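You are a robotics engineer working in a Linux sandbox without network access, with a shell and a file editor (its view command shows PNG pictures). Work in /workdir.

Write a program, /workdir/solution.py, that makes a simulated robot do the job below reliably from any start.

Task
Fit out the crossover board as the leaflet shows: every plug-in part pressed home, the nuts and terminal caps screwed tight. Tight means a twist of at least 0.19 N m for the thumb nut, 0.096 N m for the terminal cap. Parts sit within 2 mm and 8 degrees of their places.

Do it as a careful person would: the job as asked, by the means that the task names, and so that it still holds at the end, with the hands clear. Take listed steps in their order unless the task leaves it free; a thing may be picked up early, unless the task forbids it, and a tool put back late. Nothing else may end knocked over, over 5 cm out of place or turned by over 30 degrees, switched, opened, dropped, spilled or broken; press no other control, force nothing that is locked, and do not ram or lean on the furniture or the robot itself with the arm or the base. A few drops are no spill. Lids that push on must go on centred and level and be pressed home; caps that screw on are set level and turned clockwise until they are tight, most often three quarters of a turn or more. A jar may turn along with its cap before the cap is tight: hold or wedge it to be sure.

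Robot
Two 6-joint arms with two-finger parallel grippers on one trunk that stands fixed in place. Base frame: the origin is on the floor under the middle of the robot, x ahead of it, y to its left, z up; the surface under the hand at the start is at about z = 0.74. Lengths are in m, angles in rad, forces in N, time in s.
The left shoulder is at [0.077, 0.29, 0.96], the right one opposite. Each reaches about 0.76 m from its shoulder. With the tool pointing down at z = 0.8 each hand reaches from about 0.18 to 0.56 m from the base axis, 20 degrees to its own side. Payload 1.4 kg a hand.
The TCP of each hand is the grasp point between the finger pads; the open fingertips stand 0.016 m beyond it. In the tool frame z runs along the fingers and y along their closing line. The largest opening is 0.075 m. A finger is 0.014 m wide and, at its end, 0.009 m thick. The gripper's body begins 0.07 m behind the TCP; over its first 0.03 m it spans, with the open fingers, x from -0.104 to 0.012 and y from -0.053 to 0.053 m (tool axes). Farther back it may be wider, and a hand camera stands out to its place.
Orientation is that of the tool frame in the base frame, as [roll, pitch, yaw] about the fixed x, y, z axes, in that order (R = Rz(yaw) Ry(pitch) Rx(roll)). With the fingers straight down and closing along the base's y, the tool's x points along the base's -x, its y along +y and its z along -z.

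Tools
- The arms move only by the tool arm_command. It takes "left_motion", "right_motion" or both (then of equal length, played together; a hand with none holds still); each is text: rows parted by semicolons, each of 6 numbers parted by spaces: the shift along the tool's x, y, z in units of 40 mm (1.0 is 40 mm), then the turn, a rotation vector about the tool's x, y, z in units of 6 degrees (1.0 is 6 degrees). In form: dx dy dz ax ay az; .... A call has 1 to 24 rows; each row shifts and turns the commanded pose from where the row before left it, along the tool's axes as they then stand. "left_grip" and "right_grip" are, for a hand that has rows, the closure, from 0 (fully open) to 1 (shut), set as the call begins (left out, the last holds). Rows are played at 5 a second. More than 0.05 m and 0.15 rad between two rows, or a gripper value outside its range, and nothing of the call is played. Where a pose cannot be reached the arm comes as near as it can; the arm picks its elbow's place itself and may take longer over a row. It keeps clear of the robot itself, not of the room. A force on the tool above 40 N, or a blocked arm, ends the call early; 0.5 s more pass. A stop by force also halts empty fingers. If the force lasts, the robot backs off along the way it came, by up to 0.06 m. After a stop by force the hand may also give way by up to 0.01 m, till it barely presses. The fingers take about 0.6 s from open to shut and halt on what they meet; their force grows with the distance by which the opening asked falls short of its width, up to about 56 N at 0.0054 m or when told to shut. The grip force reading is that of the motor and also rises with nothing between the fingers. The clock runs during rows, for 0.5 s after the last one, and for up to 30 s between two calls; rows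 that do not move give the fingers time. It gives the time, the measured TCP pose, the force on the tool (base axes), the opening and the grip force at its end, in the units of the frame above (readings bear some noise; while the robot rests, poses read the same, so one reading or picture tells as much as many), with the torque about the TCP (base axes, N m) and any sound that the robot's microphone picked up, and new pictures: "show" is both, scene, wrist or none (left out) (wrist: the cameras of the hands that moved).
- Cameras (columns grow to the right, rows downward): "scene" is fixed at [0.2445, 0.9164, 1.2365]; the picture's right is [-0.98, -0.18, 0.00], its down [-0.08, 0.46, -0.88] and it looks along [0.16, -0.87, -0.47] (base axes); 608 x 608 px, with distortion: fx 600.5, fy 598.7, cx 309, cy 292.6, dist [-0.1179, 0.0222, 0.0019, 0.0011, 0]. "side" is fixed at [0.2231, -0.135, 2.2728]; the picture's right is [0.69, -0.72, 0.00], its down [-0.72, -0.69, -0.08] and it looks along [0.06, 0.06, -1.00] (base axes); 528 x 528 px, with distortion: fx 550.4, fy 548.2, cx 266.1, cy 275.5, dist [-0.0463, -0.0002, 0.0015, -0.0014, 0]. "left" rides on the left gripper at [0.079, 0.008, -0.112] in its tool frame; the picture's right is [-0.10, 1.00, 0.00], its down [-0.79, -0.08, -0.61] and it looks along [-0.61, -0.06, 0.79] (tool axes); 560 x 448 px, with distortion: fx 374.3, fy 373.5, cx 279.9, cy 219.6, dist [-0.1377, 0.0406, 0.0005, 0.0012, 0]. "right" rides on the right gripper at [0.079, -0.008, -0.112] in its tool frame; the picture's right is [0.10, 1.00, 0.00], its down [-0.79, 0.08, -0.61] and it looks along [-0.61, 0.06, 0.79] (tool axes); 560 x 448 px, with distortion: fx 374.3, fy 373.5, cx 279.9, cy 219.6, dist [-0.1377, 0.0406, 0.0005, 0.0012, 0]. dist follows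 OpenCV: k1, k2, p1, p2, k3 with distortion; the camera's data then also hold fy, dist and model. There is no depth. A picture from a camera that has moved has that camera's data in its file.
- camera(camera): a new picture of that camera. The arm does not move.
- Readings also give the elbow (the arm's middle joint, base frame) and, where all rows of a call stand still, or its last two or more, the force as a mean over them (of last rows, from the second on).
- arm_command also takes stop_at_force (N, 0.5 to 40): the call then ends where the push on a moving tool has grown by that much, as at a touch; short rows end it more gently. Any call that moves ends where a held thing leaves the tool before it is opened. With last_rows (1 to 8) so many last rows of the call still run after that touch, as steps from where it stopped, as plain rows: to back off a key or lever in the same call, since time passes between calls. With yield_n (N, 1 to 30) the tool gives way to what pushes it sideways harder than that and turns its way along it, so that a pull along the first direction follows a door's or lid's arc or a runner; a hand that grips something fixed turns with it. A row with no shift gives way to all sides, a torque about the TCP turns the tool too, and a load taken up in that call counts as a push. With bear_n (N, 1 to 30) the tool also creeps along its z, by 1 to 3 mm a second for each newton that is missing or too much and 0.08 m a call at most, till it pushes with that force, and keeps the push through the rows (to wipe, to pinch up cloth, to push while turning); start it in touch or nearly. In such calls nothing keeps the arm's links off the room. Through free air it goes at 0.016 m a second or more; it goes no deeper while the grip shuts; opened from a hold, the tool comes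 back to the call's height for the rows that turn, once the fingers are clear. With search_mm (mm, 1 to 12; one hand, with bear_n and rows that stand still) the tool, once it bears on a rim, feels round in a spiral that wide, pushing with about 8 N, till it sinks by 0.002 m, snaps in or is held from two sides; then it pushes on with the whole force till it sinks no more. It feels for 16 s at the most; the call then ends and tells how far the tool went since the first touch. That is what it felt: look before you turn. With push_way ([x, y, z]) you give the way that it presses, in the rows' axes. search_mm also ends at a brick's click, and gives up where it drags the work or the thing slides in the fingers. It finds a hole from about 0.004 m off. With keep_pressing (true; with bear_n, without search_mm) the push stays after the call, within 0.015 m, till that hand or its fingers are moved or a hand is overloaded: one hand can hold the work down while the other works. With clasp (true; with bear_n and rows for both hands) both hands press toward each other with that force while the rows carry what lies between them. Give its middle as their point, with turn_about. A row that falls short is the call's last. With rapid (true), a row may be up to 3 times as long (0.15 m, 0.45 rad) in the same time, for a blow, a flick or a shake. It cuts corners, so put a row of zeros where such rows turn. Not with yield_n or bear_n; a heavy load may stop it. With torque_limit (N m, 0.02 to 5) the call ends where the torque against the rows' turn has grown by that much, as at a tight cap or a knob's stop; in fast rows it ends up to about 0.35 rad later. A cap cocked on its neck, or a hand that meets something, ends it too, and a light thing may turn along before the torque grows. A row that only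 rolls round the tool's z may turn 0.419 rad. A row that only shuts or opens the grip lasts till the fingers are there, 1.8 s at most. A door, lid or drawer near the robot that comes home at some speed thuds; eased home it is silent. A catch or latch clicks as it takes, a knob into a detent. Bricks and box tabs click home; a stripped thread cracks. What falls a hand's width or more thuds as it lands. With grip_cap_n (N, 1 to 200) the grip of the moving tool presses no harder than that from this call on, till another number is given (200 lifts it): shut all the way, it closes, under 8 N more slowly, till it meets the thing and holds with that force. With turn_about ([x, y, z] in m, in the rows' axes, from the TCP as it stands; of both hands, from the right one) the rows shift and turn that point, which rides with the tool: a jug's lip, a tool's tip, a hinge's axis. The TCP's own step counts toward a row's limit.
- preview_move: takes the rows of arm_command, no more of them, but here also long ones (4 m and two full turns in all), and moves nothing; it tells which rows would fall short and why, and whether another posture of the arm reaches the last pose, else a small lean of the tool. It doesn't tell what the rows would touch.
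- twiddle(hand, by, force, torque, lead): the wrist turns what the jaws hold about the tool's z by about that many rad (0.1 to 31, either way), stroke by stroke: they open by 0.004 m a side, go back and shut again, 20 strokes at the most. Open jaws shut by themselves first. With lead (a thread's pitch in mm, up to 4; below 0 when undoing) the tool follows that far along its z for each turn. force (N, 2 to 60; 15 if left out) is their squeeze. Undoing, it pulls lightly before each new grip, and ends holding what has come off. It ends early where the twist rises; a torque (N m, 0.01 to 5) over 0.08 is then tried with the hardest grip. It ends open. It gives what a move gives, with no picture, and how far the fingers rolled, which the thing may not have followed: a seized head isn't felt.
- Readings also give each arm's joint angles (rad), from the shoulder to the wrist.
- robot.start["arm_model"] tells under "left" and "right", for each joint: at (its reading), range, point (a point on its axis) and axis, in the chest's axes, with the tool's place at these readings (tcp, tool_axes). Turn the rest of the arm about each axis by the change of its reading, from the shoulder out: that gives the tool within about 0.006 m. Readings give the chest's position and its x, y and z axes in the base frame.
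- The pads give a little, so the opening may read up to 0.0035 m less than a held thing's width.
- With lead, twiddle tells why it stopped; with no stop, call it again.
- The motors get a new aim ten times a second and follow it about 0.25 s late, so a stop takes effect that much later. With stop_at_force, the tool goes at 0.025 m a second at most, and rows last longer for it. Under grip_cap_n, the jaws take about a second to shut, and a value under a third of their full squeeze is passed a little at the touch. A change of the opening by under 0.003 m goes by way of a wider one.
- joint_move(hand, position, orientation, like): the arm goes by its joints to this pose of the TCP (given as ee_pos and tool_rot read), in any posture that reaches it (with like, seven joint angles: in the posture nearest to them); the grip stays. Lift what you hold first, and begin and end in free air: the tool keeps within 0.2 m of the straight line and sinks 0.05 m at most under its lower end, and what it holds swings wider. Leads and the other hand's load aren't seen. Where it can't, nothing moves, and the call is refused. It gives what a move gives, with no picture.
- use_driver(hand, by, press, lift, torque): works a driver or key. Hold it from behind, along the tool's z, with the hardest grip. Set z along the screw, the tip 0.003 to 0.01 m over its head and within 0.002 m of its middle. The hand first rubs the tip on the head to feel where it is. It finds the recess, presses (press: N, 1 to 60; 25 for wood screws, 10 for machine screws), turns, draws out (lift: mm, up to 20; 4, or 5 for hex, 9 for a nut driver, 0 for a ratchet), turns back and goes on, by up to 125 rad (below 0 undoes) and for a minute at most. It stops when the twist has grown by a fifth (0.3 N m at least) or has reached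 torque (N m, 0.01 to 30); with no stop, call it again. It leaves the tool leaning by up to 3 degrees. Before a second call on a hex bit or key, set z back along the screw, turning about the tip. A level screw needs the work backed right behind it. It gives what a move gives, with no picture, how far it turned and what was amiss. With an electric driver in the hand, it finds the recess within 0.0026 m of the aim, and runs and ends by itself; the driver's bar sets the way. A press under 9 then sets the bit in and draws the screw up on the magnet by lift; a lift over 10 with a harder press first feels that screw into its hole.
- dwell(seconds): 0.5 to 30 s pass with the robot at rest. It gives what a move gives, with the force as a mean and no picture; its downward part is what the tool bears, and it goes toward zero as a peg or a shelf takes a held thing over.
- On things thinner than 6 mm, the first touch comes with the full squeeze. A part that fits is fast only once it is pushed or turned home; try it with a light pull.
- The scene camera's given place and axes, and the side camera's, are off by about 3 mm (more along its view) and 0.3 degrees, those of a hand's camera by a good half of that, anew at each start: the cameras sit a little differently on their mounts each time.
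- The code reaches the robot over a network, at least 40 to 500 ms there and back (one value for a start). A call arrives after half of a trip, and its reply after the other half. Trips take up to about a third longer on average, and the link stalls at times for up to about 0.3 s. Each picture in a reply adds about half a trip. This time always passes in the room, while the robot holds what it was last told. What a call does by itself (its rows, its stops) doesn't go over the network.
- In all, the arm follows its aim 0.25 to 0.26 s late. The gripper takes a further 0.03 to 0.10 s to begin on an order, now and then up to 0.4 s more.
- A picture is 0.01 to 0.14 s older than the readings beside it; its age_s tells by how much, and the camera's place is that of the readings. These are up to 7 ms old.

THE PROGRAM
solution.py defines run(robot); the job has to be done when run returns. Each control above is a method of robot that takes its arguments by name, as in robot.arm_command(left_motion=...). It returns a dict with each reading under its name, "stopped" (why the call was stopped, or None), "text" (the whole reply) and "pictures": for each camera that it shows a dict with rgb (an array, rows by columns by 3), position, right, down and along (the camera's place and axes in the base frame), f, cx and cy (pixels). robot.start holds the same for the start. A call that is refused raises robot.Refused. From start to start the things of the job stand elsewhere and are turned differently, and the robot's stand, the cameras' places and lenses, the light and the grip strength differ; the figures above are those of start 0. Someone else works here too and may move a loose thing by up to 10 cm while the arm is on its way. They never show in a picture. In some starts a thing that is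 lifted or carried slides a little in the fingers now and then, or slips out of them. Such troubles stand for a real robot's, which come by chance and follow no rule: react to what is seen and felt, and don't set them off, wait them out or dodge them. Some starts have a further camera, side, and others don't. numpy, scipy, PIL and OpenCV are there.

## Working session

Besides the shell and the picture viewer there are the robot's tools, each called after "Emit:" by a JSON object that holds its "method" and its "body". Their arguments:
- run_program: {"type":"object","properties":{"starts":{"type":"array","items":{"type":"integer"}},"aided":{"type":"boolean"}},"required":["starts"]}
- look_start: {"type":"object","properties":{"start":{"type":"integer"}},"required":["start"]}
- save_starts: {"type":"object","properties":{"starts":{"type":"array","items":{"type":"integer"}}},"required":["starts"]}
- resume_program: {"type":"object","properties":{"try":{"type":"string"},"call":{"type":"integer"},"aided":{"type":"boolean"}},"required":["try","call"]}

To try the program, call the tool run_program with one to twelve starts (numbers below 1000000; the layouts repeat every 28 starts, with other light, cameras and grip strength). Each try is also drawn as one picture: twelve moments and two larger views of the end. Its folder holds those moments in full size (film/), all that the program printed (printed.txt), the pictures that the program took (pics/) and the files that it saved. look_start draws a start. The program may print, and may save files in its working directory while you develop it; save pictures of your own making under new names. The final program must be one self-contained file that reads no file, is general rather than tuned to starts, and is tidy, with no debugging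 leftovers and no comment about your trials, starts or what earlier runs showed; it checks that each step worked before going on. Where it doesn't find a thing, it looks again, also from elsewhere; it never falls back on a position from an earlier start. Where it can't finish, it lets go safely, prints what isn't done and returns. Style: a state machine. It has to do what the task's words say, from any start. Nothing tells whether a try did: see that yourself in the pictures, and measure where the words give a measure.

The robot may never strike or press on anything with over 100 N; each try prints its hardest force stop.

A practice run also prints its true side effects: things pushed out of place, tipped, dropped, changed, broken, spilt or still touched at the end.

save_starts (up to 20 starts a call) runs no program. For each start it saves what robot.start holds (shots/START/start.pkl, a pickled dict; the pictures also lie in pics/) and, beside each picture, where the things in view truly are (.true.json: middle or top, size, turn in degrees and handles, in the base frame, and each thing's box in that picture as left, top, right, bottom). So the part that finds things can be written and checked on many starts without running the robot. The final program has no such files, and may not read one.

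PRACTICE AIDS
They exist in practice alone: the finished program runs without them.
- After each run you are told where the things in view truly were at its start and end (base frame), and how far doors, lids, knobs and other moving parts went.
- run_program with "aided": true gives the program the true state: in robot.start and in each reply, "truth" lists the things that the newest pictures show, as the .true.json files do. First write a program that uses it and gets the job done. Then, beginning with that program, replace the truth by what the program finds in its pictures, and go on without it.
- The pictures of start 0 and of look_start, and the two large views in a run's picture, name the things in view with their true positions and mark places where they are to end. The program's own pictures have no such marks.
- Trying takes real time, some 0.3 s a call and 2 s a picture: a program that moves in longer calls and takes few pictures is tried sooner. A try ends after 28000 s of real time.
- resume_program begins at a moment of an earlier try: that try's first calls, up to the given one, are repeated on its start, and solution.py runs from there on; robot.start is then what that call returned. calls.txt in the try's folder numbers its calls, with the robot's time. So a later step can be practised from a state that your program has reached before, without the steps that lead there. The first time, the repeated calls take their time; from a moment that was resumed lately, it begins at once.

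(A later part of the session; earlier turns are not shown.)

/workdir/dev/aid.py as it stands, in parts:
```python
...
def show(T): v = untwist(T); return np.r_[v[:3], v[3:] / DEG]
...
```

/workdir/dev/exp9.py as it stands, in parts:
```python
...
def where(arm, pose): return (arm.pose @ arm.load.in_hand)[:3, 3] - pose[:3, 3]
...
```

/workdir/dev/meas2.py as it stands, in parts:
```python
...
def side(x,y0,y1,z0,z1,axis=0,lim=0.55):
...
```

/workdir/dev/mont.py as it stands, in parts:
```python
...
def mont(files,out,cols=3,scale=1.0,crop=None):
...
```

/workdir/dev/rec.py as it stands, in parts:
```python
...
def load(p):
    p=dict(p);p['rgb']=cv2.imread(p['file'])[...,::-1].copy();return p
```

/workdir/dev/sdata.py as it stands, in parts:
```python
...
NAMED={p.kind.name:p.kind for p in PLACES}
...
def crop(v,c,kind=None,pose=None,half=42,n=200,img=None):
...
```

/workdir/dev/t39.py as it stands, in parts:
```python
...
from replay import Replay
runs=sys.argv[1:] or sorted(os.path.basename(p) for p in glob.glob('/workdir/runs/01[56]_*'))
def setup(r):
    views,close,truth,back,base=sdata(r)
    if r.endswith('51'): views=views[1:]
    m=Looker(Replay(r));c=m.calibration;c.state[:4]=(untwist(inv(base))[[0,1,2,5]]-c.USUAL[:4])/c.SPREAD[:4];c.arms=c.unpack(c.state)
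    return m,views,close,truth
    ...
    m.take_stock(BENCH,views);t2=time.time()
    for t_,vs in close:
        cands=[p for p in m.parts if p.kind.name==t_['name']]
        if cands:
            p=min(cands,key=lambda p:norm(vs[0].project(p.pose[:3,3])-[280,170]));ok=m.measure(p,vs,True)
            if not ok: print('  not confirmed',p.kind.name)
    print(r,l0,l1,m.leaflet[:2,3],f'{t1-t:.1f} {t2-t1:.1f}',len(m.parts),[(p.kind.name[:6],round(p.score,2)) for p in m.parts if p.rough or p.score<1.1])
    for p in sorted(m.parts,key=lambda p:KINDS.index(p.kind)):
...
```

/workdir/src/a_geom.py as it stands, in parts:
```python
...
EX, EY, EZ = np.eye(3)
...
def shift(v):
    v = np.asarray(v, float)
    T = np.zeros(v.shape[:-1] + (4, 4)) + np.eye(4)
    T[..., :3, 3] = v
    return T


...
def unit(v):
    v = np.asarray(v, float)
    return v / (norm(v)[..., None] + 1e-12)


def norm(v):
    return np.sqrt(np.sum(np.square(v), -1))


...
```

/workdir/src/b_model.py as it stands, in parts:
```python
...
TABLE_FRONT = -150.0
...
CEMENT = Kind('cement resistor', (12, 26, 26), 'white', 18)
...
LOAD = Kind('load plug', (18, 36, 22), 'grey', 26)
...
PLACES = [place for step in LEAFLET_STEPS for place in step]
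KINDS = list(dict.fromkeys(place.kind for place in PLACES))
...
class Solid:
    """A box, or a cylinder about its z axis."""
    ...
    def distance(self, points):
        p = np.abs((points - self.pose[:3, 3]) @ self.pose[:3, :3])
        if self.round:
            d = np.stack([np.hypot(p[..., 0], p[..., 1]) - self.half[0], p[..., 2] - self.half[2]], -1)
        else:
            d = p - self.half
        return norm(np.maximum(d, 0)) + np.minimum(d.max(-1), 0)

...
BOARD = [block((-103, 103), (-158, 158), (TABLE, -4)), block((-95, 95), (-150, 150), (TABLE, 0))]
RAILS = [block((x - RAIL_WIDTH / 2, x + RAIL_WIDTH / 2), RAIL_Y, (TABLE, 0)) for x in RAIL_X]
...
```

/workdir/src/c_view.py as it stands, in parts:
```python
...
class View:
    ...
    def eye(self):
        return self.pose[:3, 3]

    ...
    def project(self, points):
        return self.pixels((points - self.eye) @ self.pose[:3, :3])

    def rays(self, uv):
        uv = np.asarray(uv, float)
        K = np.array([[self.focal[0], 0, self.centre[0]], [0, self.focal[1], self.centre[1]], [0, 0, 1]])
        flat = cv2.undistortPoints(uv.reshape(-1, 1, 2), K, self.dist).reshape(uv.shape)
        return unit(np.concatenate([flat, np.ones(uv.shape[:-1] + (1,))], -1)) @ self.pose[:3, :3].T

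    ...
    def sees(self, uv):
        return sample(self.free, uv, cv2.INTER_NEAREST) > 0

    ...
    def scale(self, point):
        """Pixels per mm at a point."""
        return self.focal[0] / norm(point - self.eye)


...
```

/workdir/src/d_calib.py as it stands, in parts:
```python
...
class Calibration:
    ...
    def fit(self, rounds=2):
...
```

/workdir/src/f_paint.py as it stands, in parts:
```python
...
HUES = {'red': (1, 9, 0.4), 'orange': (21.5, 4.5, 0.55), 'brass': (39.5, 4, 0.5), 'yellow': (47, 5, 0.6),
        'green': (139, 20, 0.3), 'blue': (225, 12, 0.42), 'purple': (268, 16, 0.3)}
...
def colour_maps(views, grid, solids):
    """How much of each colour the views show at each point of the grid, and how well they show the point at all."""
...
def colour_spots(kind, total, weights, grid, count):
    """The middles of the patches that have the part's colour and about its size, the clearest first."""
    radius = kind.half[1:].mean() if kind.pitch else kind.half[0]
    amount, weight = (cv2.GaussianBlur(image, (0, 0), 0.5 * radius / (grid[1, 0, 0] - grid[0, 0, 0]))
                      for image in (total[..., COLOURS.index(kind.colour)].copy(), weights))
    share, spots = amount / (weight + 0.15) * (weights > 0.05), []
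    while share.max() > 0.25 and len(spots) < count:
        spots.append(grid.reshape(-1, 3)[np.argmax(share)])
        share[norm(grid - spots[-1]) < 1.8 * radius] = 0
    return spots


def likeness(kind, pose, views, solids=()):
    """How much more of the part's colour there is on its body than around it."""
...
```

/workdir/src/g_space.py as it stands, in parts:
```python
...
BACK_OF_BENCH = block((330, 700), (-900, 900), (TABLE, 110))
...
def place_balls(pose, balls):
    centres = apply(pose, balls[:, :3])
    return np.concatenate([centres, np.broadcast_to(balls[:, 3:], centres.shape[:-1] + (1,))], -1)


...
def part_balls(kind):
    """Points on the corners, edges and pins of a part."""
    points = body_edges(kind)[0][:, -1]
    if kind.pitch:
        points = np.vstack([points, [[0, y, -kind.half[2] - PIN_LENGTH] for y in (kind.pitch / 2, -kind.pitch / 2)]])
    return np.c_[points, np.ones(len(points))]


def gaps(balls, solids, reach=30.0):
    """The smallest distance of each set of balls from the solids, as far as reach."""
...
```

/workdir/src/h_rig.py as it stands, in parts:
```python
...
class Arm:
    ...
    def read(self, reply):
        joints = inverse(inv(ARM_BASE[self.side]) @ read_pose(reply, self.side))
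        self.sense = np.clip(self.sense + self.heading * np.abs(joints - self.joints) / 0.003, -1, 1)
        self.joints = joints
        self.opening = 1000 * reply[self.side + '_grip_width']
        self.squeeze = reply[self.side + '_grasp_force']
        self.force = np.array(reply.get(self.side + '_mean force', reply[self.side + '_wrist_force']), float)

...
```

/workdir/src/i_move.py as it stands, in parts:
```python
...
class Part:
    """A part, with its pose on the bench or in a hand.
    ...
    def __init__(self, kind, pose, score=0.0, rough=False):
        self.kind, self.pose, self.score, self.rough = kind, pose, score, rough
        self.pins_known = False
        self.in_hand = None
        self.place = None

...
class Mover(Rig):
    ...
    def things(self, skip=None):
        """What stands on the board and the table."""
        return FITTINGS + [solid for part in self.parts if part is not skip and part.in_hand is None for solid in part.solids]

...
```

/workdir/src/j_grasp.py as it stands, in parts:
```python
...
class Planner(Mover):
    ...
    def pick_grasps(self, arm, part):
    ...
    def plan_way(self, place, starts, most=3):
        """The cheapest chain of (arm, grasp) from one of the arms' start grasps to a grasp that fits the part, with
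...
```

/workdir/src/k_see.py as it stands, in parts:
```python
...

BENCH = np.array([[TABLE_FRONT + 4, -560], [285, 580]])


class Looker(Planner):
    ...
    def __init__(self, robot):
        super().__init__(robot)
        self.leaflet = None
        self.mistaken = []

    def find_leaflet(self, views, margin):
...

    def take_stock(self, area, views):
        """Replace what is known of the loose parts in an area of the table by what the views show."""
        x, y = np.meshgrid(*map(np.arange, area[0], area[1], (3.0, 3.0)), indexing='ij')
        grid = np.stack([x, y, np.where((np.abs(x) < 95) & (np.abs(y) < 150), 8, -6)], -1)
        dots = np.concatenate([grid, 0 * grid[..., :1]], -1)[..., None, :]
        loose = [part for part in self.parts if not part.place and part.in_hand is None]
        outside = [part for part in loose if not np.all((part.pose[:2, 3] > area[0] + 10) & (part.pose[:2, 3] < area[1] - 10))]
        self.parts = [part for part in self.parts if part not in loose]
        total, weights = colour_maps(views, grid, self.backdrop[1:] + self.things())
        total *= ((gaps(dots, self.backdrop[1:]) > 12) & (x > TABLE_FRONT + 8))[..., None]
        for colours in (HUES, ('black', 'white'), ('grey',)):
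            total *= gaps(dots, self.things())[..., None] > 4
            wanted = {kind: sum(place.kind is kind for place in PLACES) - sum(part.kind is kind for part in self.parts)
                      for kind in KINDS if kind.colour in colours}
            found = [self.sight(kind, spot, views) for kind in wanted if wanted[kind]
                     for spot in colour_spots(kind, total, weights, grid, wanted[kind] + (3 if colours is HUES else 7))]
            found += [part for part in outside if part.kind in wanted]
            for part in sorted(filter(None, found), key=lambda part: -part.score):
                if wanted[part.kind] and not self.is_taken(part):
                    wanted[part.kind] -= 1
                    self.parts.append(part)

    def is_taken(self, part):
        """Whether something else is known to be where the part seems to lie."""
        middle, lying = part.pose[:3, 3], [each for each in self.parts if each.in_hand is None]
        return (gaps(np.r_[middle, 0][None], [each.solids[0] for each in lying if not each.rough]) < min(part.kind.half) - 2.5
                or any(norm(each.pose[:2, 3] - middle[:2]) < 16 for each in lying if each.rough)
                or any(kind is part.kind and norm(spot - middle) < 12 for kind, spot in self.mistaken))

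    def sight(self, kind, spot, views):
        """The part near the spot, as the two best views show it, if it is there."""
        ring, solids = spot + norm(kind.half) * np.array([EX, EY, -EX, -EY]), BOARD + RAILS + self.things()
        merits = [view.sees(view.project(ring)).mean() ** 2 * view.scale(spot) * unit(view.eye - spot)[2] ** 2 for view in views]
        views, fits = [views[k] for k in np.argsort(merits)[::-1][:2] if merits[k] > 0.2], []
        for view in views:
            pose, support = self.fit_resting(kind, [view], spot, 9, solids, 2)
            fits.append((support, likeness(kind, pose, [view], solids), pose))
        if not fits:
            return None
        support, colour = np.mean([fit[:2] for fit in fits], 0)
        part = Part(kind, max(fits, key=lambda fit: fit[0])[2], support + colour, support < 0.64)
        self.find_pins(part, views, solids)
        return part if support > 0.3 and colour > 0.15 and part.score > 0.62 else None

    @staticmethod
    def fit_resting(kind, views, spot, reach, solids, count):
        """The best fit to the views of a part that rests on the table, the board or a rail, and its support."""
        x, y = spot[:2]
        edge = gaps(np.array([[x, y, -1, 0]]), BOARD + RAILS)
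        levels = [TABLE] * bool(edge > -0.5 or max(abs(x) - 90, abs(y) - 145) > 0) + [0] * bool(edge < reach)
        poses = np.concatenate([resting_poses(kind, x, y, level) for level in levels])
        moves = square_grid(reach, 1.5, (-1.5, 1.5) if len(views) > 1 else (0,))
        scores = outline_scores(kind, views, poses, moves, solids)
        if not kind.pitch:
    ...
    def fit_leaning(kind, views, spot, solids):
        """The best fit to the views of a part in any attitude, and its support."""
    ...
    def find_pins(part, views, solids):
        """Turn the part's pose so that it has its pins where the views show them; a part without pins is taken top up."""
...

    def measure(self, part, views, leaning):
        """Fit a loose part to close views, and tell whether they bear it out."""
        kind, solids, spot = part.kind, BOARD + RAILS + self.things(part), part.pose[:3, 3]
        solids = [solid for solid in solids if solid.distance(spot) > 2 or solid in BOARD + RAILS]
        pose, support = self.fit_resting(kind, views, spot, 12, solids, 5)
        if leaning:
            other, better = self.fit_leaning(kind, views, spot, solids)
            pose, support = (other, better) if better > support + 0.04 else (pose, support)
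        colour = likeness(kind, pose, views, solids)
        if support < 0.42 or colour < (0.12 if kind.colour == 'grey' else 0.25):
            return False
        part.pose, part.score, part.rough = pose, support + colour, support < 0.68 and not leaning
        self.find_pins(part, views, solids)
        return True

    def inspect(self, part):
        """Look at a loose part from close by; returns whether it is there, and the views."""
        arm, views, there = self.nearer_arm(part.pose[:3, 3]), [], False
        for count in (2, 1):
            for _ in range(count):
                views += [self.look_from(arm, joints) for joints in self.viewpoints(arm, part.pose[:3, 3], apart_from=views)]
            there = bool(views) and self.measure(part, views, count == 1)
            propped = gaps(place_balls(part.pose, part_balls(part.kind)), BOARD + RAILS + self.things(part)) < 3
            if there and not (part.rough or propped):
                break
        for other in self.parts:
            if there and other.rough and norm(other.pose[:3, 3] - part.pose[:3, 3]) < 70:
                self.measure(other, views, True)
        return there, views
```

View /workdir/dev/t.png

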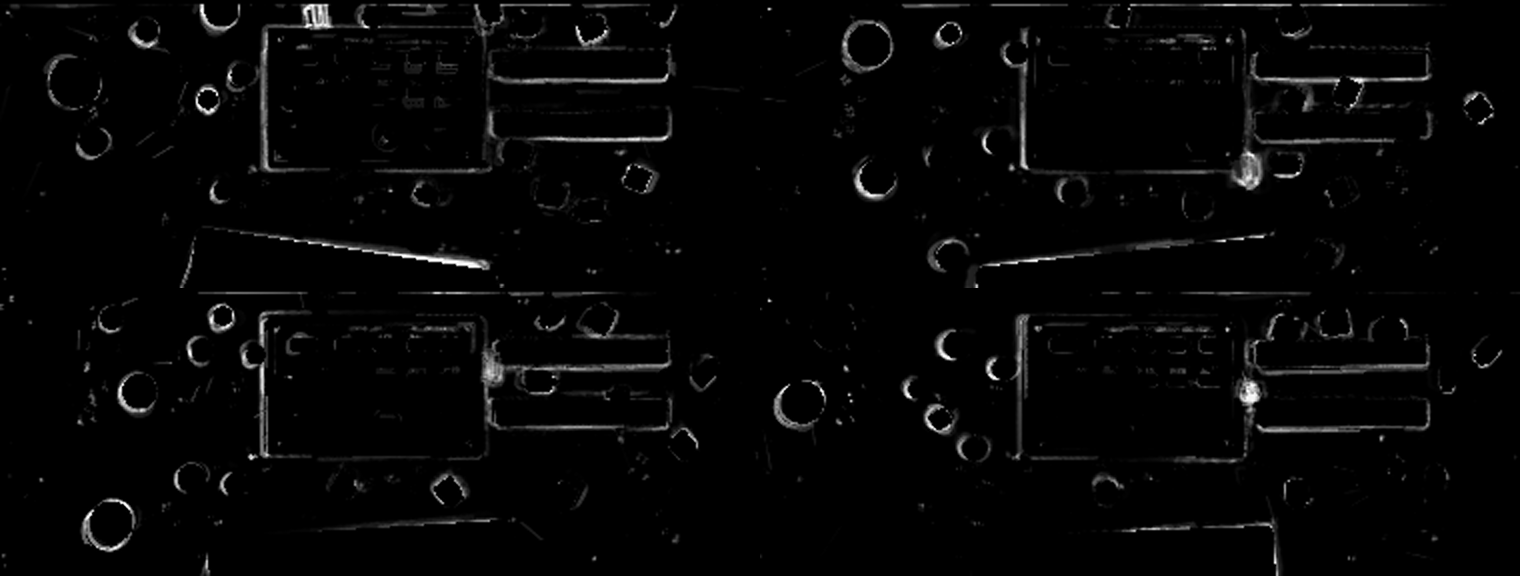

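```bash
cd /workdir; python - <<'E'
s=open('src/f_paint.py').read()
s=s.replace('''    """The middles of the patches that have the part's colour and about its size, the clearest first."""''','''    """The middles of the patches that have the part's colour and about its size, and how clear they are."""''')
s=s.replace('''        spots.append(grid.reshape(-1, 3)[np.argmax(share)])
        share[norm(grid - spots[-1]) < 1.8 * radius] = 0''','''        spots.append((grid.reshape(-1, 3)[np.argmax(share)], share.max()))
        share[norm(grid - spots[-1][0]) < 1.8 * radius] = 0''')
open('src/f_paint.py','w').write(s)
s=open('src/k_see.py').read()
a=s.index("    def take_stock");b=s.index("    @staticmethod\n    def fit_resting")
s=s[:a]+'''    def take_stock(self, area, views):
        """Replace what is known of the loose parts in an area of the table by what the views show."""
        x, y = np.meshgrid(*map(np.arange, area[0], area[1], (3.0, 3.0)), indexing='ij')
        grid = np.stack([x, y, np.where((np.abs(x) < 95) & (np.abs(y) < 150), 8, -6)], -1)
        dots = np.concatenate([grid, 0 * grid[..., :1]], -1)[..., None, :]
        outside = [part for part in self.loose() + self.spares
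                   if not np.all((part.pose[:2, 3] > area[0] + 10) & (part.pose[:2, 3] < area[1] - 10))]
        self.parts, self.spares = [part for part in self.parts if part not in self.loose()], []
        total, weights = colour_maps(views, grid, self.backdrop[1:] + self.things())
        total *= ((gaps(dots, self.backdrop[1:]) > 12) & (x > TABLE_FRONT + 8))[..., None]
        for colours in (HUES, ('black', 'white'), ('grey',)):
            total *= gaps(dots, self.things())[..., None] > 4
            kinds = [kind for kind in KINDS if kind.colour in colours and self.missing(kind)]
            found = [self.sight(kind, *spot, views) for kind in kinds
                     for spot in colour_spots(kind, total, weights, grid, self.missing(kind) + (3 if colours is HUES else 5))]
            found += [part for part in outside if part.kind in kinds]
            for part in sorted(filter(None, found), key=lambda part: -part.score):
                if not self.is_taken(part):
                    (self.parts if self.missing(part.kind) else self.spares).append(part)

    def loose(self):
        return [part for part in self.parts if not part.place and part.in_hand is None]

    def missing(self, kind):
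        return max(sum(place.kind is kind for place in PLACES) - sum(part.kind is kind for part in self.parts), 0)

    def is_taken(self, part):
        """Whether something else is known to be where the part seems to lie."""
        middle, lying = part.pose[:3, 3], [each for each in self.parts if each.in_hand is None]
        core = place_balls(part.pose, part_balls(part.kind) * [0.55, 0.55, 0.55, 0])
        return (gaps(core, [each.solids[0] for each in lying if not each.rough]) < -1
                or any(norm(each.pose[:2, 3] - middle[:2]) < 16 for each in lying)
                or any(kind is part.kind and norm(spot - middle) < 12 for kind, spot in self.mistaken))

    def sight(self, kind, spot, clarity, views):
        """The part near the spot, as the two best views show it, if it is there."""
        ring, solids = spot + norm(kind.half) * np.array([EX, EY, -EX, -EY]), BOARD + RAILS + self.things()
        merits = [view.sees(view.project(ring)).mean() ** 2 * view.scale(spot) * unit(view.eye - spot)[2] ** 2 for view in views]
        views, fits = [views[k] for k in np.argsort(merits)[::-1][:2] if merits[k] > 0.2], []
        for view in views:
            pose, support = self.fit_resting(kind, [view], spot, 13 if kind.colour == 'grey' else 9, solids, 2)
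            fits.append((support, likeness(kind, pose, [view], solids), pose))
        if not fits:
            return None
        support, colour = np.mean([fit[:2] for fit in fits], 0)
        part = Part(kind, max(fits, key=lambda fit: fit[0])[2], support + colour + clarity, support < 0.64)
        self.find_pins(part, views, solids)
        return part if support > 0.3 and colour > 0.15 and support + colour > 0.62 else None

'''+s[b:]
a=s.index("    def measure(");b=s.index("    def inspect(")
s=s[:a]+'''    def measure(self, part, views, leaning):
        """Fit a loose part, or one that looks like it, to close views; tell whether they bear it out."""
        spot, fits = part.pose[:3, 3], []
        solids = BOARD + RAILS + [solid for solid in self.things(part) if solid.distance(spot) > 2]
        unfitted = [kind for kind in LOOKALIKES if any(place.kind is kind and not self.filled(place) for place in PLACES)]
        for kind in unfitted if part.kind in unfitted and not part.sure else [part.kind]:
            pose, support = self.fit_resting(kind, views, spot, 12, solids, 5)
            if leaning:
                other, better = self.fit_leaning(kind, views, spot, solids)
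                pose, support = (other, better) if better > support + 0.04 else (pose, support)
            fits.append((support, kind, pose))
        support, kind, pose = max(fits, key=lambda fit: fit[0] + 0.03 * (fit[1] is part.kind))
        colour = likeness(kind, pose, views, solids)
        self.last = (support, colour, fits)
        if support < 0.42 or colour < (0.0 if kind in LOOKALIKES and support > 0.6 else 0.12 if kind is LOAD else 0.25):
            return False
        part.kind, part.pose, part.score, part.rough = kind, pose, support + colour + 1, support < 0.68 and not leaning
        part.sure = support > 0.68
        self.find_pins(part, views, solids)
        return True

    def filled(self, place):
        return next((part for part in self.parts if part.place is place), None)

'''+s[b:]
s=s.replace("        self.mistaken = []\n","        self.spares, self.mistaken = [], []\n")
s=s.replace("BENCH = np.array([[TABLE_FRONT + 4, -560], [285, 580]])\n","BENCH = np.array([[TABLE_FRONT + 4, -560], [285, 580]])\nLOOKALIKES = (CEMENT, LOAD)\n")
open('src/k_see.py','w').write(s)
s=open('src/i_move.py').read()
s=s.replace("        self.pins_known = False\n","        self.sure = self.pins_known = False\n")
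open('src/i_move.py','w').write(s)
s=open('dev/t39.py').read()
a=s.index("    for t_,vs in close:");b=s.index("    print(r,l0")
s=s[:a]+'''    for t_,vs in close:
        A=sum(np.eye(3)-np.outer(d,d) for d in [v.rays(np.array([280.,150])) for v in vs]);c=[c for k,c,tt in truth if tt==t_][0]
        cands=[p for p in m.parts if p.kind.name==t_['name'] or (p.kind in LOOKALIKES and NAMED[t_['name']] in LOOKALIKES)]
        p=min(cands,key=lambda p:norm(p.pose[:3,3]-c));k0=p.kind.name;d=norm(p.pose[:3,3]-c);ok=m.measure(p,vs,True)
        print('    ',t_['name'],t_['tilt'],k0,'->',p.kind.name,round(d),ok,np.round(m.last[:2],2),[(f[1].name[:4],round(float(f[0]),2)) for f in m.last[2]],p.pins_known)
'''+s[b:]
s=s.replace("round(p.score,2)) for p in m.parts if p.rough or p.score<1.1]","round(float(p.score),2)) for p in m.parts if p.rough or p.score<1.6]")
open('dev/t39.py','w').write(s)
E
cd dev; (python t39.py 015_start0 015_start13 016_start1 016_start10 016_start17 > /tmp/o1.txt; cp t.png t1.png) & sleep 15; python t39.py 016_start20 016_start24 016_start27 016_start4 016_start51 > /tmp/o2.txt; wait; cat /tmp/o1.txt /tmp/o2.txt
```

```text
     load plug 0 load plug -> load plug 11 True [0.82 0.31] [('ceme', 0.53), ('load', 0.82)] False
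     link plug 90 link plug -> link plug 8 True [0.66 0.85] [('link', 0.66)] False
     cement resistor 90 cement resistor -> cement resistor 8 True [0.74 0.72] [('ceme', 0.74), ('load', 0.52)] True
015_start0 [233.2  91.2] [230.4  96.4] [227.6 105.6] 2.5 17.8 18 [('medium', 2.13)]
     power resistor 66 power resistor -> power resistor 4 True [0.76 0.94] [('powe', 0.76)] True
     link plug 110 link plug -> link plug 8 True [0.82 0.9 ] [('link', 0.82)] True
     cement resistor 90 cement resistor -> cement resistor 4 True [0.6  0.68] [('ceme', 0.6), ('load', 0.45)] True
     load plug 90 load plug -> load plug 4 True [0.62 0.45] [('ceme', 0.46), ('load', 0.62)] True
015_start13 [217.2 -72.8] [214.4 -59.6] [203.6 -46.4] 2.5 16.3 18 [('box ca', 2.09), ('medium', 2.28), ('cement', 1.99)]
     can capacitor 57 can capacitor -> can capacitor 9 True [0.65 0.84] [('can ', 0.65)] False
     load plug 90 load plug -> load plug 2 True [0.54 0.58] [('ceme', 0.52), ('load', 0.54)] True
     cement resistor 90 cement resistor -> cement resistor 10 True [0.66 0.72] [('ceme', 0.66), ('load', 0.51)] False
016_start1 [ 233.2 -112.8] [ 222.4 -123.6] [ 219.6 -122.4] 1.8 15.9 17 [('cement', 2.21)]
016_start10 [241.2 -64.8] [242.4 -63.6] [231.6 -18.4] 2.6 17.0 18 [('box ca', 2.33), ('tweete', 2.26), ('medium', 1.84), ('cement', 1.45), ('load p', 1.72)]
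016_start17 [241.2  11.2] [230.4 -11.6] [227.6 -22.4] 2.4 17.7 18 [('load p', 1.45)]
     can capacitor 53 can capacitor -> can capacitor 7 True [0.66 0.72] [('can ', 0.66)] False
     load plug 1 load plug -> load plug 8 True [0.65 0.1 ] [('ceme', 0.45), ('load', 0.65)] False
     cement resistor 90 cement resistor -> cement resistor 11 True [0.75 0.74] [('ceme', 0.75), ('load', 0.51)] True
     link plug 90 link plug -> link plug 4 True [0.77 0.89] [('link', 0.77)] True
016_start20 [273.2  31.2] [270.4  28.4] [243.6 -10.4] 2.6 14.9 18 []
     film capacitor 45 film capacitor -> film capacitor 4 True [0.73 0.89] [('film', 0.73)] False
     cement resistor 114 cement resistor -> cement resistor 10 True [0.75 0.8 ] [('ceme', 0.75), ('load', 0.54)] True
     power resistor 104 power resistor -> power resistor 8 True [0.83 0.88] [('powe', 0.83)] True
     link plug 90 link plug -> link plug 8 True [0.79 0.88] [('link', 0.79)] True
     can capacitor 90 can capacitor -> can capacitor 6 True [0.75 0.93] [('can ', 0.75)] False
016_start24 [257.2 -32.8] [242.4 -15.6] [231.6   1.6] 2.0 13.8 18 [('thumb ', 1.52), ('medium', 1.9)]
     link plug 117 link plug -> link plug 23 True [0.67 0.88] [('link', 0.67)] True
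     load plug 90 load plug -> load plug 20 True [0.74 0.48] [('ceme', 0.58), ('load', 0.74)] True
     cement resistor 90 cement resistor -> cement resistor 22 True [0.79 0.8 ] [('ceme', 0.79), ('load', 0.6)] True
016_start27 [197.2 -68.8] [198.4 -63.6] [223.6 -62.4] 2.4 18.0 18 [('large ', 1.3)]
     link plug 90 link plug -> link plug 9 True [0.85 0.88] [('link', 0.85)] True
     cement resistor 90 cement resistor -> cement resistor 14 True [0.61 0.59] [('ceme', 0.61), ('load', 0.52)] True
016_start4 [281.2  -4.8] [270.4  -7.6] [239.6 -42.4] 2.3 17.5 18 [('thumb ', 1.56), ('large ', 1.5), ('load p', 1.52)]
     film capacitor 49 film capacitor -> film capacitor 11 True [0.72 0.87] [('film', 0.72)] False
     can capacitor 90 can capacitor -> can capacitor 11 True [0.71 0.87] [('can ', 0.71)] False
     link plug 90 link plug -> link plug 15 True [0.71 0.88] [('link', 0.71)] True
016_start51 [133.2  31.2] [145.2  64.4] [137.2   1.6] 1.6 11.8 17 []
```

```bash
cd /workdir; sed -i '/self.last = (support, colour, fits)/d' src/k_see.py; cd dev; cat > t42.py <<'E'
from t39 import *
def stock(r):
    m,views,close,truth=setup(r)
    m.leaflet,P=pickle.load(open(f'/tmp/stock_{r}.pkl','rb'));m.backdrop=[BACK_OF_BENCH, Solid(m.leaflet @ shift([57, 0, 140]), [62, 216, 165])]
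    m.parts=[Part(NAMED[p[0]],*p[1:3],False) for p in P]
    return m
if __name__=='__main__':
  for r in runs:
    m=stock(r);print(r)
    for place in PLACES:
        res=[]
        for part in [p for p in m.loose() if p.kind is place.kind]:
            t=time.process_time();starts={arm:m.pick_grasps(arm,part) for arm in m.arms};t1=time.process_time()
            way,cost=m.plan_way(place,starts,3 if place.kind.pitch else 0);t2=time.process_time()
            res.append((cost,part,way,[len(g) for g in starts.values()],t1-t,t2-t1))
            if way: break
        if not res: continue
        cost,part,way,n,ta,tb=res[-1]
        print(f'  {place.kind.name[:12]:12}',part.pose[:3,3].round(),'up',part.pose[2,:3].round(1),n,f'{cost:.1f} t {ta:.1f} {tb:.1f}',len(res),[(a.side[0],g[:3,2].round(1).tolist()) for a,g in way or []],flush=True)
        part.place=place;part.pose=place.pose
E
python t42.py 015_start0 016_start1 > /tmp/o1.txt 2>&1 & python t42.py 015_start13 016_start24 > /tmp/o2.txt 2>&1; wait; cat /tmp/o1.txt /tmp/o2.txt
```

```text
015_start0
  large coil   [ -82. -489.   -3.] up [ 0. -0.  1.] [0, 230] 1.6 t 0.2 0.1 1 [('r', [0.1, 0.2, -1.0])]
  medium coil  [ 202. -253.   -6.] up [-0.  0.  1.] [0, 126] 1.7 t 0.2 0.1 1 [('r', [0.0, 0.2, -1.0])]
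  small coil   [-126.   46.   -7.] up [ 0. -0.  1.] [0, 0] inf t 0.3 0.0 1 []
  thumb nut    [ 123. -409.   -9.] up [-0. -0.  1.] [0, 166] 7.2 t 0.2 0.1 1 [('r', [0.3, -0.2, -0.9])]
  thumb nut    [  57. -197.  -10.] up [-0. -0.  1.] [3, 171] 4.2 t 0.2 0.1 1 [('r', [0.0, 0.0, -1.0])]
  thumb nut    [ -70. -245.  -10.] up [-0. -0.  1.] [6, 155] 4.2 t 0.2 0.1 1 [('r', [0.0, 0.0, -1.0])]
  red terminal [  30. -279.   -6.] up [ 0. -0.  1.] [0, 227] 3.7 t 0.2 0.1 1 [('r', [0.0, 0.0, -1.0])]
  black termin [  97. -477.   -6.] up [-0. -0.  1.] [0, 196] 3.7 t 0.2 0.1 1 [('r', [0.0, 0.0, -1.0])]
  film capacit [-96. 506.  -8.] up [-1.  0.  0.] [102, 0] 6.4 t 0.3 0.2 1 [('l', [1.0, -0.0, -0.0]), ('r', [0.0, 0.2, -1.0])]
  film capacit [172. 138.  -8.] up [-1.  0.  0.] [122, 0] 8.6 t 0.2 0.2 1 [('l', [0.9, -0.0, 0.3]), ('r', [0.0, 0.0, -1.0])]
  box capacito [  6. 365. -10.] up [-1.  0.  0.] [0, 0] inf t 0.2 0.1 1 []
  can capacito [-100.  194.   -5.] up [-0.9  0.4  0. ] [158, 114] 7.1 t 0.2 0.5 1 [('l', [0.9, -0.4, 0.2]), ('r', [0.2, -0.1, -1.0])]
  link plug    [176. 245. -11.] up [-1.  0. -0.] [118, 0] 8.1 t 0.2 0.2 1 [('l', [1.0, -0.0, 0.2]), ('r', [0.0, 0.0, -1.0])]
  cement resis [-115.  281.  -10.] up [-1.  0. -0.] [32, 0] 7.0 t 0.2 0.3 1 [('l', [1.0, -0.0, 0.2]), ('r', [0.0, 0.0, -1.0])]
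  power resist [ 88. 458. -10.] up [-1.  0.  0.] [222, 0] 7.2 t 0.2 1.4 1 [('l', [1.0, -0.0, 0.2]), ('r', [0.2, -0.0, -1.0])]
  cement resis [159.  41. -12.] up [-1.  0. -0.] [26, 38] 8.4 t 0.2 0.3 1 [('r', [0.9, -0.0, 0.5]), ('l', [0.0, 0.0, -1.0])]
  tweeter fuse [ 93. 377. -11.] up [-1. -0. -0.] [147, 0] 7.2 t 0.2 0.3 1 [('l', [1.0, -0.0, 0.0]), ('r', [0.0, -0.2, -1.0])]
  load plug    [-46. 172.  11.] up [-0.  0.  1.] [209, 197] 1.6 t 0.9 0.1 1 [('l', [0.0, -0.2, -1.0])]
016_start1
  large coil   [ -32. -351.   -3.] up [-0.  0.  1.] [0, 235] 3.9 t 0.2 0.0 1 [('r', [0.3, -0.6, -0.8])]
  medium coil  [ 139. -376.   -5.] up [0. 0. 1.] [0, 134] 2.5 t 0.2 0.0 1 [('r', [0.1, -0.3, -0.9])]
  small coil   [ 137. -165.   -7.] up [0. 0. 1.] [0, 70] 2.3 t 0.2 0.1 1 [('r', [0.3, 0.1, -0.9])]
  thumb nut    [  33. -233.  -10.] up [-0. -0.  1.] [0, 171] 12.7 t 0.1 0.0 1 [('r', [0.6, -0.3, -0.8])]
  thumb nut    [ -92. -439.  -10.] up [-0.  0.  1.] [0, 193] 8.6 t 0.1 0.0 1 [('r', [0.4, 0.4, -0.9])]
  thumb nut    [ -86. -207.  -10.] up [-0. -0.  1.] [27, 183] 5.5 t 0.1 0.1 1 [('r', [0.0, 0.2, -1.0])]
  black termin [120. -48.  -7.] up [ 0. -0.  1.] [9, 11] 5.5 t 0.2 0.0 1 [('r', [0.5, -0.0, -0.9])]
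  film capacit [128. 234.  -9.] up [-1.  0.  0.] [149, 0] 8.5 t 0.3 0.5 2 [('l', [0.9, -0.0, -0.3]), ('r', [0.0, -0.6, -0.8])]
  film capacit [223. 478.  -8.] up [-1. -0. -0.] [0, 0] inf t 0.2 0.1 1 []
  box capacito [154.  28. -10.] up [-1. -0. -0.] [28, 0] 11.2 t 0.2 0.4 1 [('l', [0.9, -0.0, -0.5]), ('r', [-0.6, 0.0, -0.8])]
  can capacito [ 54. 177.   5.] up [0.8 0.5 0.5] [165, 0] 3.0 t 0.2 0.2 1 [('l', [-0.3, -0.2, -0.9])]
  link plug    [147. 489. -10.] up [-1. -0.  0.] [62, 0] 10.1 t 0.2 0.6 1 [('l', [0.8, -0.0, 0.6]), ('r', [0.0, 0.4, -0.9])]
  cement resis [218. 307. -10.] up [-1. -0.  0.] [51, 0] 9.0 t 0.2 0.2 1 [('l', [0.8, -0.0, 0.6]), ('r', [0.0, -0.4, -0.9])]
  power resist [-107.  398.  -10.] up [-1. -0. -0.] [102, 0] 8.0 t 0.2 0.5 1 [('l', [1.0, -0.0, 0.0]), ('r', [0.0, 0.2, -1.0])]
  cement resis [-19. 403. -10.] up [-1. -0. -0.] [109, 0] 9.6 t 0.2 2.0 1 [('l', [0.9, -0.0, 0.5]), ('r', [0.0, 0.2, -1.0])]
  tweeter fuse [-103.  212.  -11.] up [-1. -0. -0.] [80, 0] 8.1 t 0.2 0.2 1 [('l', [1.0, -0.0, -0.2]), ('r', [0.0, 0.2, -1.0])]
  load plug    [ 91. 446.  -7.] up [-1.  0. -0.] [149, 0] 8.0 t 0.2 0.5 1 [('l', [1.0, -0.0, 0.2]), ('r', [0.2, -0.0, -1.0])]
015_start13
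  large coil   [ -87. -508.   -3.] up [-0. -0.  1.] [0, 220] 2.8 t 0.2 0.0 1 [('r', [-0.1, -0.5, -0.9])]
  medium coil  [ 141. -232.   -5.] up [ 0. -0.  1.] [0, 158] 1.7 t 0.2 0.1 1 [('r', [-0.0, 0.0, -1.0])]
  small coil   [-125.  -72.   -7.] up [-0.  0.  1.] [2, 0] 2.8 t 0.2 0.0 1 [('l', [-0.3, -0.1, -0.9])]
  thumb nut    [  71. -236.  -10.] up [0. 0. 1.] [1, 169] 10.3 t 0.2 0.0 1 [('r', [0.2, 0.4, -0.9])]
  thumb nut    [156. -97. -10.] up [-0. -0.  1.] [5, 53] 6.2 t 0.2 0.1 1 [('r', [0.3, -0.0, -0.9])]
  thumb nut    [ -63. -223.  -10.] up [-0. -0.  1.] [26, 170] 4.2 t 0.2 0.1 1 [('r', [0.0, 0.0, -1.0])]
  red terminal [ -15. -293.   -7.] up [0. 0. 1.] [6, 237] 3.7 t 0.2 0.1 1 [('r', [-0.0, -0.0, -1.0])]
  black termin [  95. -307.   -7.] up [ 0. -0.  1.] [0, 212] 3.7 t 0.2 0.1 1 [('r', [-0.0, 0.0, -1.0])]
  film capacit [-126.  208.   -9.] up [-1.  0. -0.] [48, 33] 6.8 t 0.3 0.3 1 [('l', [1.0, -0.0, 0.0]), ('r', [0.0, -0.4, -0.9])]
  film capacit [-126.  277.   -8.] up [-1. -0. -0.] [36, 0] 6.5 t 0.3 0.4 1 [('l', [1.0, -0.0, 0.2]), ('r', [0.0, 0.0, -1.0])]
  box capacito [117. 115. -10.] up [-1.  0. -0.] [0, 0] inf t 0.3 0.1 1 []
  can capacito [-73. 173.  -5.] up [-0.6  0.8  0. ] [0, 0] inf t 0.2 0.3 1 []
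  link plug    [-117.  -19.   -6.] up [-0.9  0.  -0.3] [0, 0] inf t 0.3 0.1 1 []
  cement resis [149. 339. -10.] up [-1. -0.  0.] [158, 0] 7.9 t 0.2 0.3 2 [('l', [1.0, -0.0, -0.2]), ('r', [0.0, 0.4, -0.9])]
  power resist [ 30. 167.   4.] up [-0.   0.9  0.4] [84, 0] 8.4 t 0.4 0.5 1 [('l', [-0.0, -0.9, -0.4]), ('r', [0.0, 0.6, -0.8])]
  cement resis [114. 200.  -8.] up [-1.   0.3  0. ] [0, 0] inf t 0.3 0.1 1 []
  tweeter fuse [-124.  322.  -11.] up [-1. -0.  0.] [193, 0] 7.3 t 0.2 0.3 1 [('l', [1.0, -0.0, -0.0]), ('r', [0.0, -0.2, -1.0])]
  load plug    [-130.  369.   -8.] up [-1. -0. -0.] [47, 0] 6.4 t 0.3 0.3 1 [('l', [1.0, -0.0, 0.2]), ('r', [0.0, 0.2, -1.0])]
016_start24
  large coil   [   5. -297.   -3.] up [ 0. -0.  1.] [0, 231] 2.8 t 0.3 0.1 1 [('r', [0.2, -0.4, -0.9])]
  medium coil  [  19. -529.   -6.] up [-0.  0.  1.] [0, 214] 1.5 t 0.3 0.1 1 [('r', [-0.0, -0.0, -1.0])]
  small coil   [ 140. -238.   -7.] up [0. 0. 1.] [0, 181] 1.6 t 0.2 0.1 1 [('r', [0.0, -0.0, -1.0])]
  thumb nut    [ -91. -257.  -10.] up [0. 0. 1.] [11, 147] 7.0 t 0.2 0.0 1 [('l', [0.3, -0.4, -0.9])]
  thumb nut    [  43. -445.  -10.] up [ 0. -0.  1.] [0, 197] 5.8 t 0.1 0.0 1 [('r', [0.2, -0.0, -1.0])]
  thumb nut    [-127. -157.   -9.] up [0. 0. 1.] [16, 7] 5.1 t 0.2 0.0 1 [('r', [-0.0, -0.0, -1.0])]
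  red terminal [  24. -196.   -6.] up [-0.  0.  1.] [24, 206] 3.7 t 0.2 0.1 1 [('r', [0.0, -0.0, -1.0])]
  black termin [136.  11.  -6.] up [ 0. -0.  1.] [60, 32] 5.5 t 0.1 0.1 1 [('r', [0.4, 0.2, -0.9])]
  film capacit [122. 291.  -8.] up [-1. -0. -0.] [285, 0] 8.4 t 0.3 0.6 1 [('l', [1.0, -0.0, 0.2]), ('r', [-0.4, 0.0, -0.9])]
  film capacit [ 35. 173.  -2.] up [-0.7  0.   0.7] [246, 0] 2.6 t 0.7 0.1 1 [('l', [0.5, -0.0, -0.8])]
  box capacito [168. 133. -10.] up [-1.  0. -0.] [92, 0] 8.4 t 0.2 0.3 1 [('l', [0.9, -0.0, -0.3]), ('r', [0.0, -0.2, -1.0])]
  can capacito [ -5. 435.  -5.] up [-1.   0.2 -0.1] [178, 0] 8.0 t 0.2 1.8 1 [('l', [1.0, -0.2, 0.1]), ('r', [0.0, -0.2, -1.0])]
  link plug    [122. 348. -11.] up [-1.  0. -0.] [450, 0] 8.6 t 0.2 0.5 1 [('l', [1.0, -0.0, 0.0]), ('r', [0.0, -0.4, -0.9])]
  cement resis [-104.  201.  -10.] up [-1. -0.  0.] [17, 0] 12.7 t 0.2 0.8 1 [('l', [1.0, -0.0, -0.0]), ('r', [-0.0, -0.0, 1.0]), ('l', [0.0, 0.0, -1.0])]
  power resist [122. 110.  -7.] up [ 1.  -0.  -0.2] [29, 0] 10.2 t 0.2 0.9 1 [('l', [-0.7, 0.0, 0.7]), ('r', [0.0, 0.0, -1.0])]
  cement resis [-18. 347.  -6.] up [ 0.9 -0.  -0.4] [96, 0] 8.1 t 0.2 0.6 1 [('l', [-0.7, 0.0, 0.7]), ('r', [0.0, -0.2, -1.0])]
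  tweeter fuse [130. 218. -11.] up [-1.  0. -0.] [103, 0] 7.9 t 0.2 0.2 1 [('l', [1.0, -0.0, 0.0]), ('r', [0.0, 0.2, -1.0])]
  load plug    [-127.  434.   -7.] up [-1.  0.  0.] [375, 0] 6.4 t 0.3 1.3 1 [('l', [1.0, -0.0, -0.0]), ('r', [0.0, 0.2, -1.0])]
```

```bash
cd /workdir/dev; python t42.py 016_start10 016_start17 016_start20 > /tmp/o1.txt 2>&1 & python t42.py 016_start27 016_start4 016_start51 > /tmp/o2.txt 2>&1; wait; cat /tmp/o1.txt /tmp/o2.txt | awk '/^016/ || /inf/ || /[ ][12][0-9]\.[0-9] t/'; cat > t43.py <<'E'
from t42 import *
ims=[]
for r in sorted(os.path.basename(p) for p in glob.glob('/workdir/runs/01[56]_*')):
    m=stock(r);_,views,_,_=setup(r)
    for place in PLACES:
        L=[p for p in m.loose() if p.kind is place.kind];ok=None
        for part in L:
            if sum(len(m.pick_grasps(arm,part)) for arm in m.arms): ok=part;break
        if not L: continue
        if not ok:
            c=part.pose[:3,3];ring=c+22*np.array([EX,EY,-EX,-EY]);v=max(views,key=lambda v:v.sees(v.project(ring)).mean()**2*v.scale(c)*unit(v.eye-c)[2]**2)
            im=crop(v,c,part.kind,part.pose,n=240,half=65);cv2.putText(im,f'{r[9:]} {c.round()}',(2,14),0,0.5,(0,255,255),1);cv2.putText(im,f'base {m.calibration.arms["base"][:2,3].round()}',(2,232),0,0.5,(0,255,255),1);ims.append(im)
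        part.place=place;part.pose=place.pose
mont(ims,'t.png',6)
E
python t43.py
```

```text
016_start10
  black termin [  49. -291.   -6.] up [-1.  0. -0.] [0, 14] inf t 0.1 0.0 1 []
  film capacit [-96. 303.  -9.] up [-1. -0.  0.] [0, 0] inf t 0.3 0.1 2 []
  film capacit [-87. 229.  -8.] up [-1.  0.  0.] [0, 0] inf t 0.3 0.1 1 []
  load plug    [  8. 165.  -7.] up [-1. -0. -0.] [13, 0] 12.2 t 0.4 0.7 1 [('l', [1.0, -0.0, 0.2]), ('r', [0.0, 0.0, 1.0]), ('l', [0.0, 0.0, -1.0])]
016_start17
  thumb nut    [-102. -394.   -9.] up [-0. -0.  1.] [0, 193] 10.7 t 0.2 0.0 1 [('r', [0.2, -0.6, -0.8])]
  box capacito [150. -49. -10.] up [-1.  0. -0.] [0, 65] 10.8 t 0.2 0.8 1 [('r', [0.9, -0.0, -0.5]), ('l', [-0.6, 0.0, -0.8])]
  cement resis [157. 111. -10.] up [-1.  0.  0.] [0, 0] inf t 0.2 0.1 1 []
  tweeter fuse [ 15. 368.  -2.] up [-0.  1. -0.] [0, 0] inf t 0.3 0.1 1 []
016_start20
  film capacit [241. 278.  -9.] up [-1. -0.  0.] [37, 0] 11.2 t 0.2 0.1 1 [('l', [0.8, -0.0, 0.6]), ('r', [0.0, -0.6, -0.8])]
  box capacito [162.  93. -10.] up [-1.  0. -0.] [49, 0] 11.0 t 0.2 0.5 1 [('l', [0.9, -0.0, -0.5]), ('r', [-0.6, 0.0, -0.8])]
  tweeter fuse [143. 307. -11.] up [-1.  0. -0.] [136, 0] 10.0 t 0.2 2.0 1 [('l', [0.9, -0.0, -0.3]), ('r', [0.0, 0.4, -0.9])]
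016_start27
  thumb nut    [ 118. -165.  -10.] up [-0. -0.  1.] [0, 18] 14.9 t 0.1 0.0 1 [('r', [0.6, -0.2, -0.8])]
016_start4
  can capacito [168. 326.  -5.] up [-1.   0.3 -0. ] [0, 0] inf t 0.1 0.1 1 []
  link plug    [147.  82. -10.] up [-1. -0.  0.] [0, 10] inf t 0.1 0.2 1 []
  load plug    [-123.  -83.   -8.] up [-1.  0. -0.] [0, 0] inf t 0.4 0.1 1 []
016_start51
  small coil   [-129.   94.   -7.] up [-0.  0.  1.] [0, 0] inf t 0.2 0.0 1 []
  thumb nut    [ 198. -367.   -9.] up [-0. -0.  1.] [0, 125] 10.6 t 0.1 0.0 1 [('r', [0.3, 0.4, -0.9])]
  film capacit [-61. 169.  -2.] up [-0.8  0.   0.6] [38, 5] 12.3 t 0.4 3.0 1 [('l', [0.8, -0.0, -0.6]), ('r', [0.0, 0.0, 1.0]), ('l', [0.0, 0.0, -1.0])]
  box capacito [-134.  -21.  -10.] up [-1.  0. -0.] [0, 0] inf t 0.3 0.1 1 []
  link plug    [-11. 336.  -8.] up [-1.  0.  0.] [127, 0] 13.9 t 0.3 3.1 1 [('l', [1.0, -0.0, 0.2]), ('r', [-1.0, 0.0, -0.0]), ('l', [0.0, 0.0, -1.0])]
  power resist [  9. 269. -10.] up [-1. -0. -0.] [0, 0] inf t 0.2 0.1 1 []
  tweeter fuse [-111.  369.  -11.] up [-1.  0. -0.] [0, 0] inf t 0.2 0.1 1 []
  load plug    [-92. 251.  -7.] up [-1. -0.  0.] [0, 0] inf t 0.3 0.1 1 []
```

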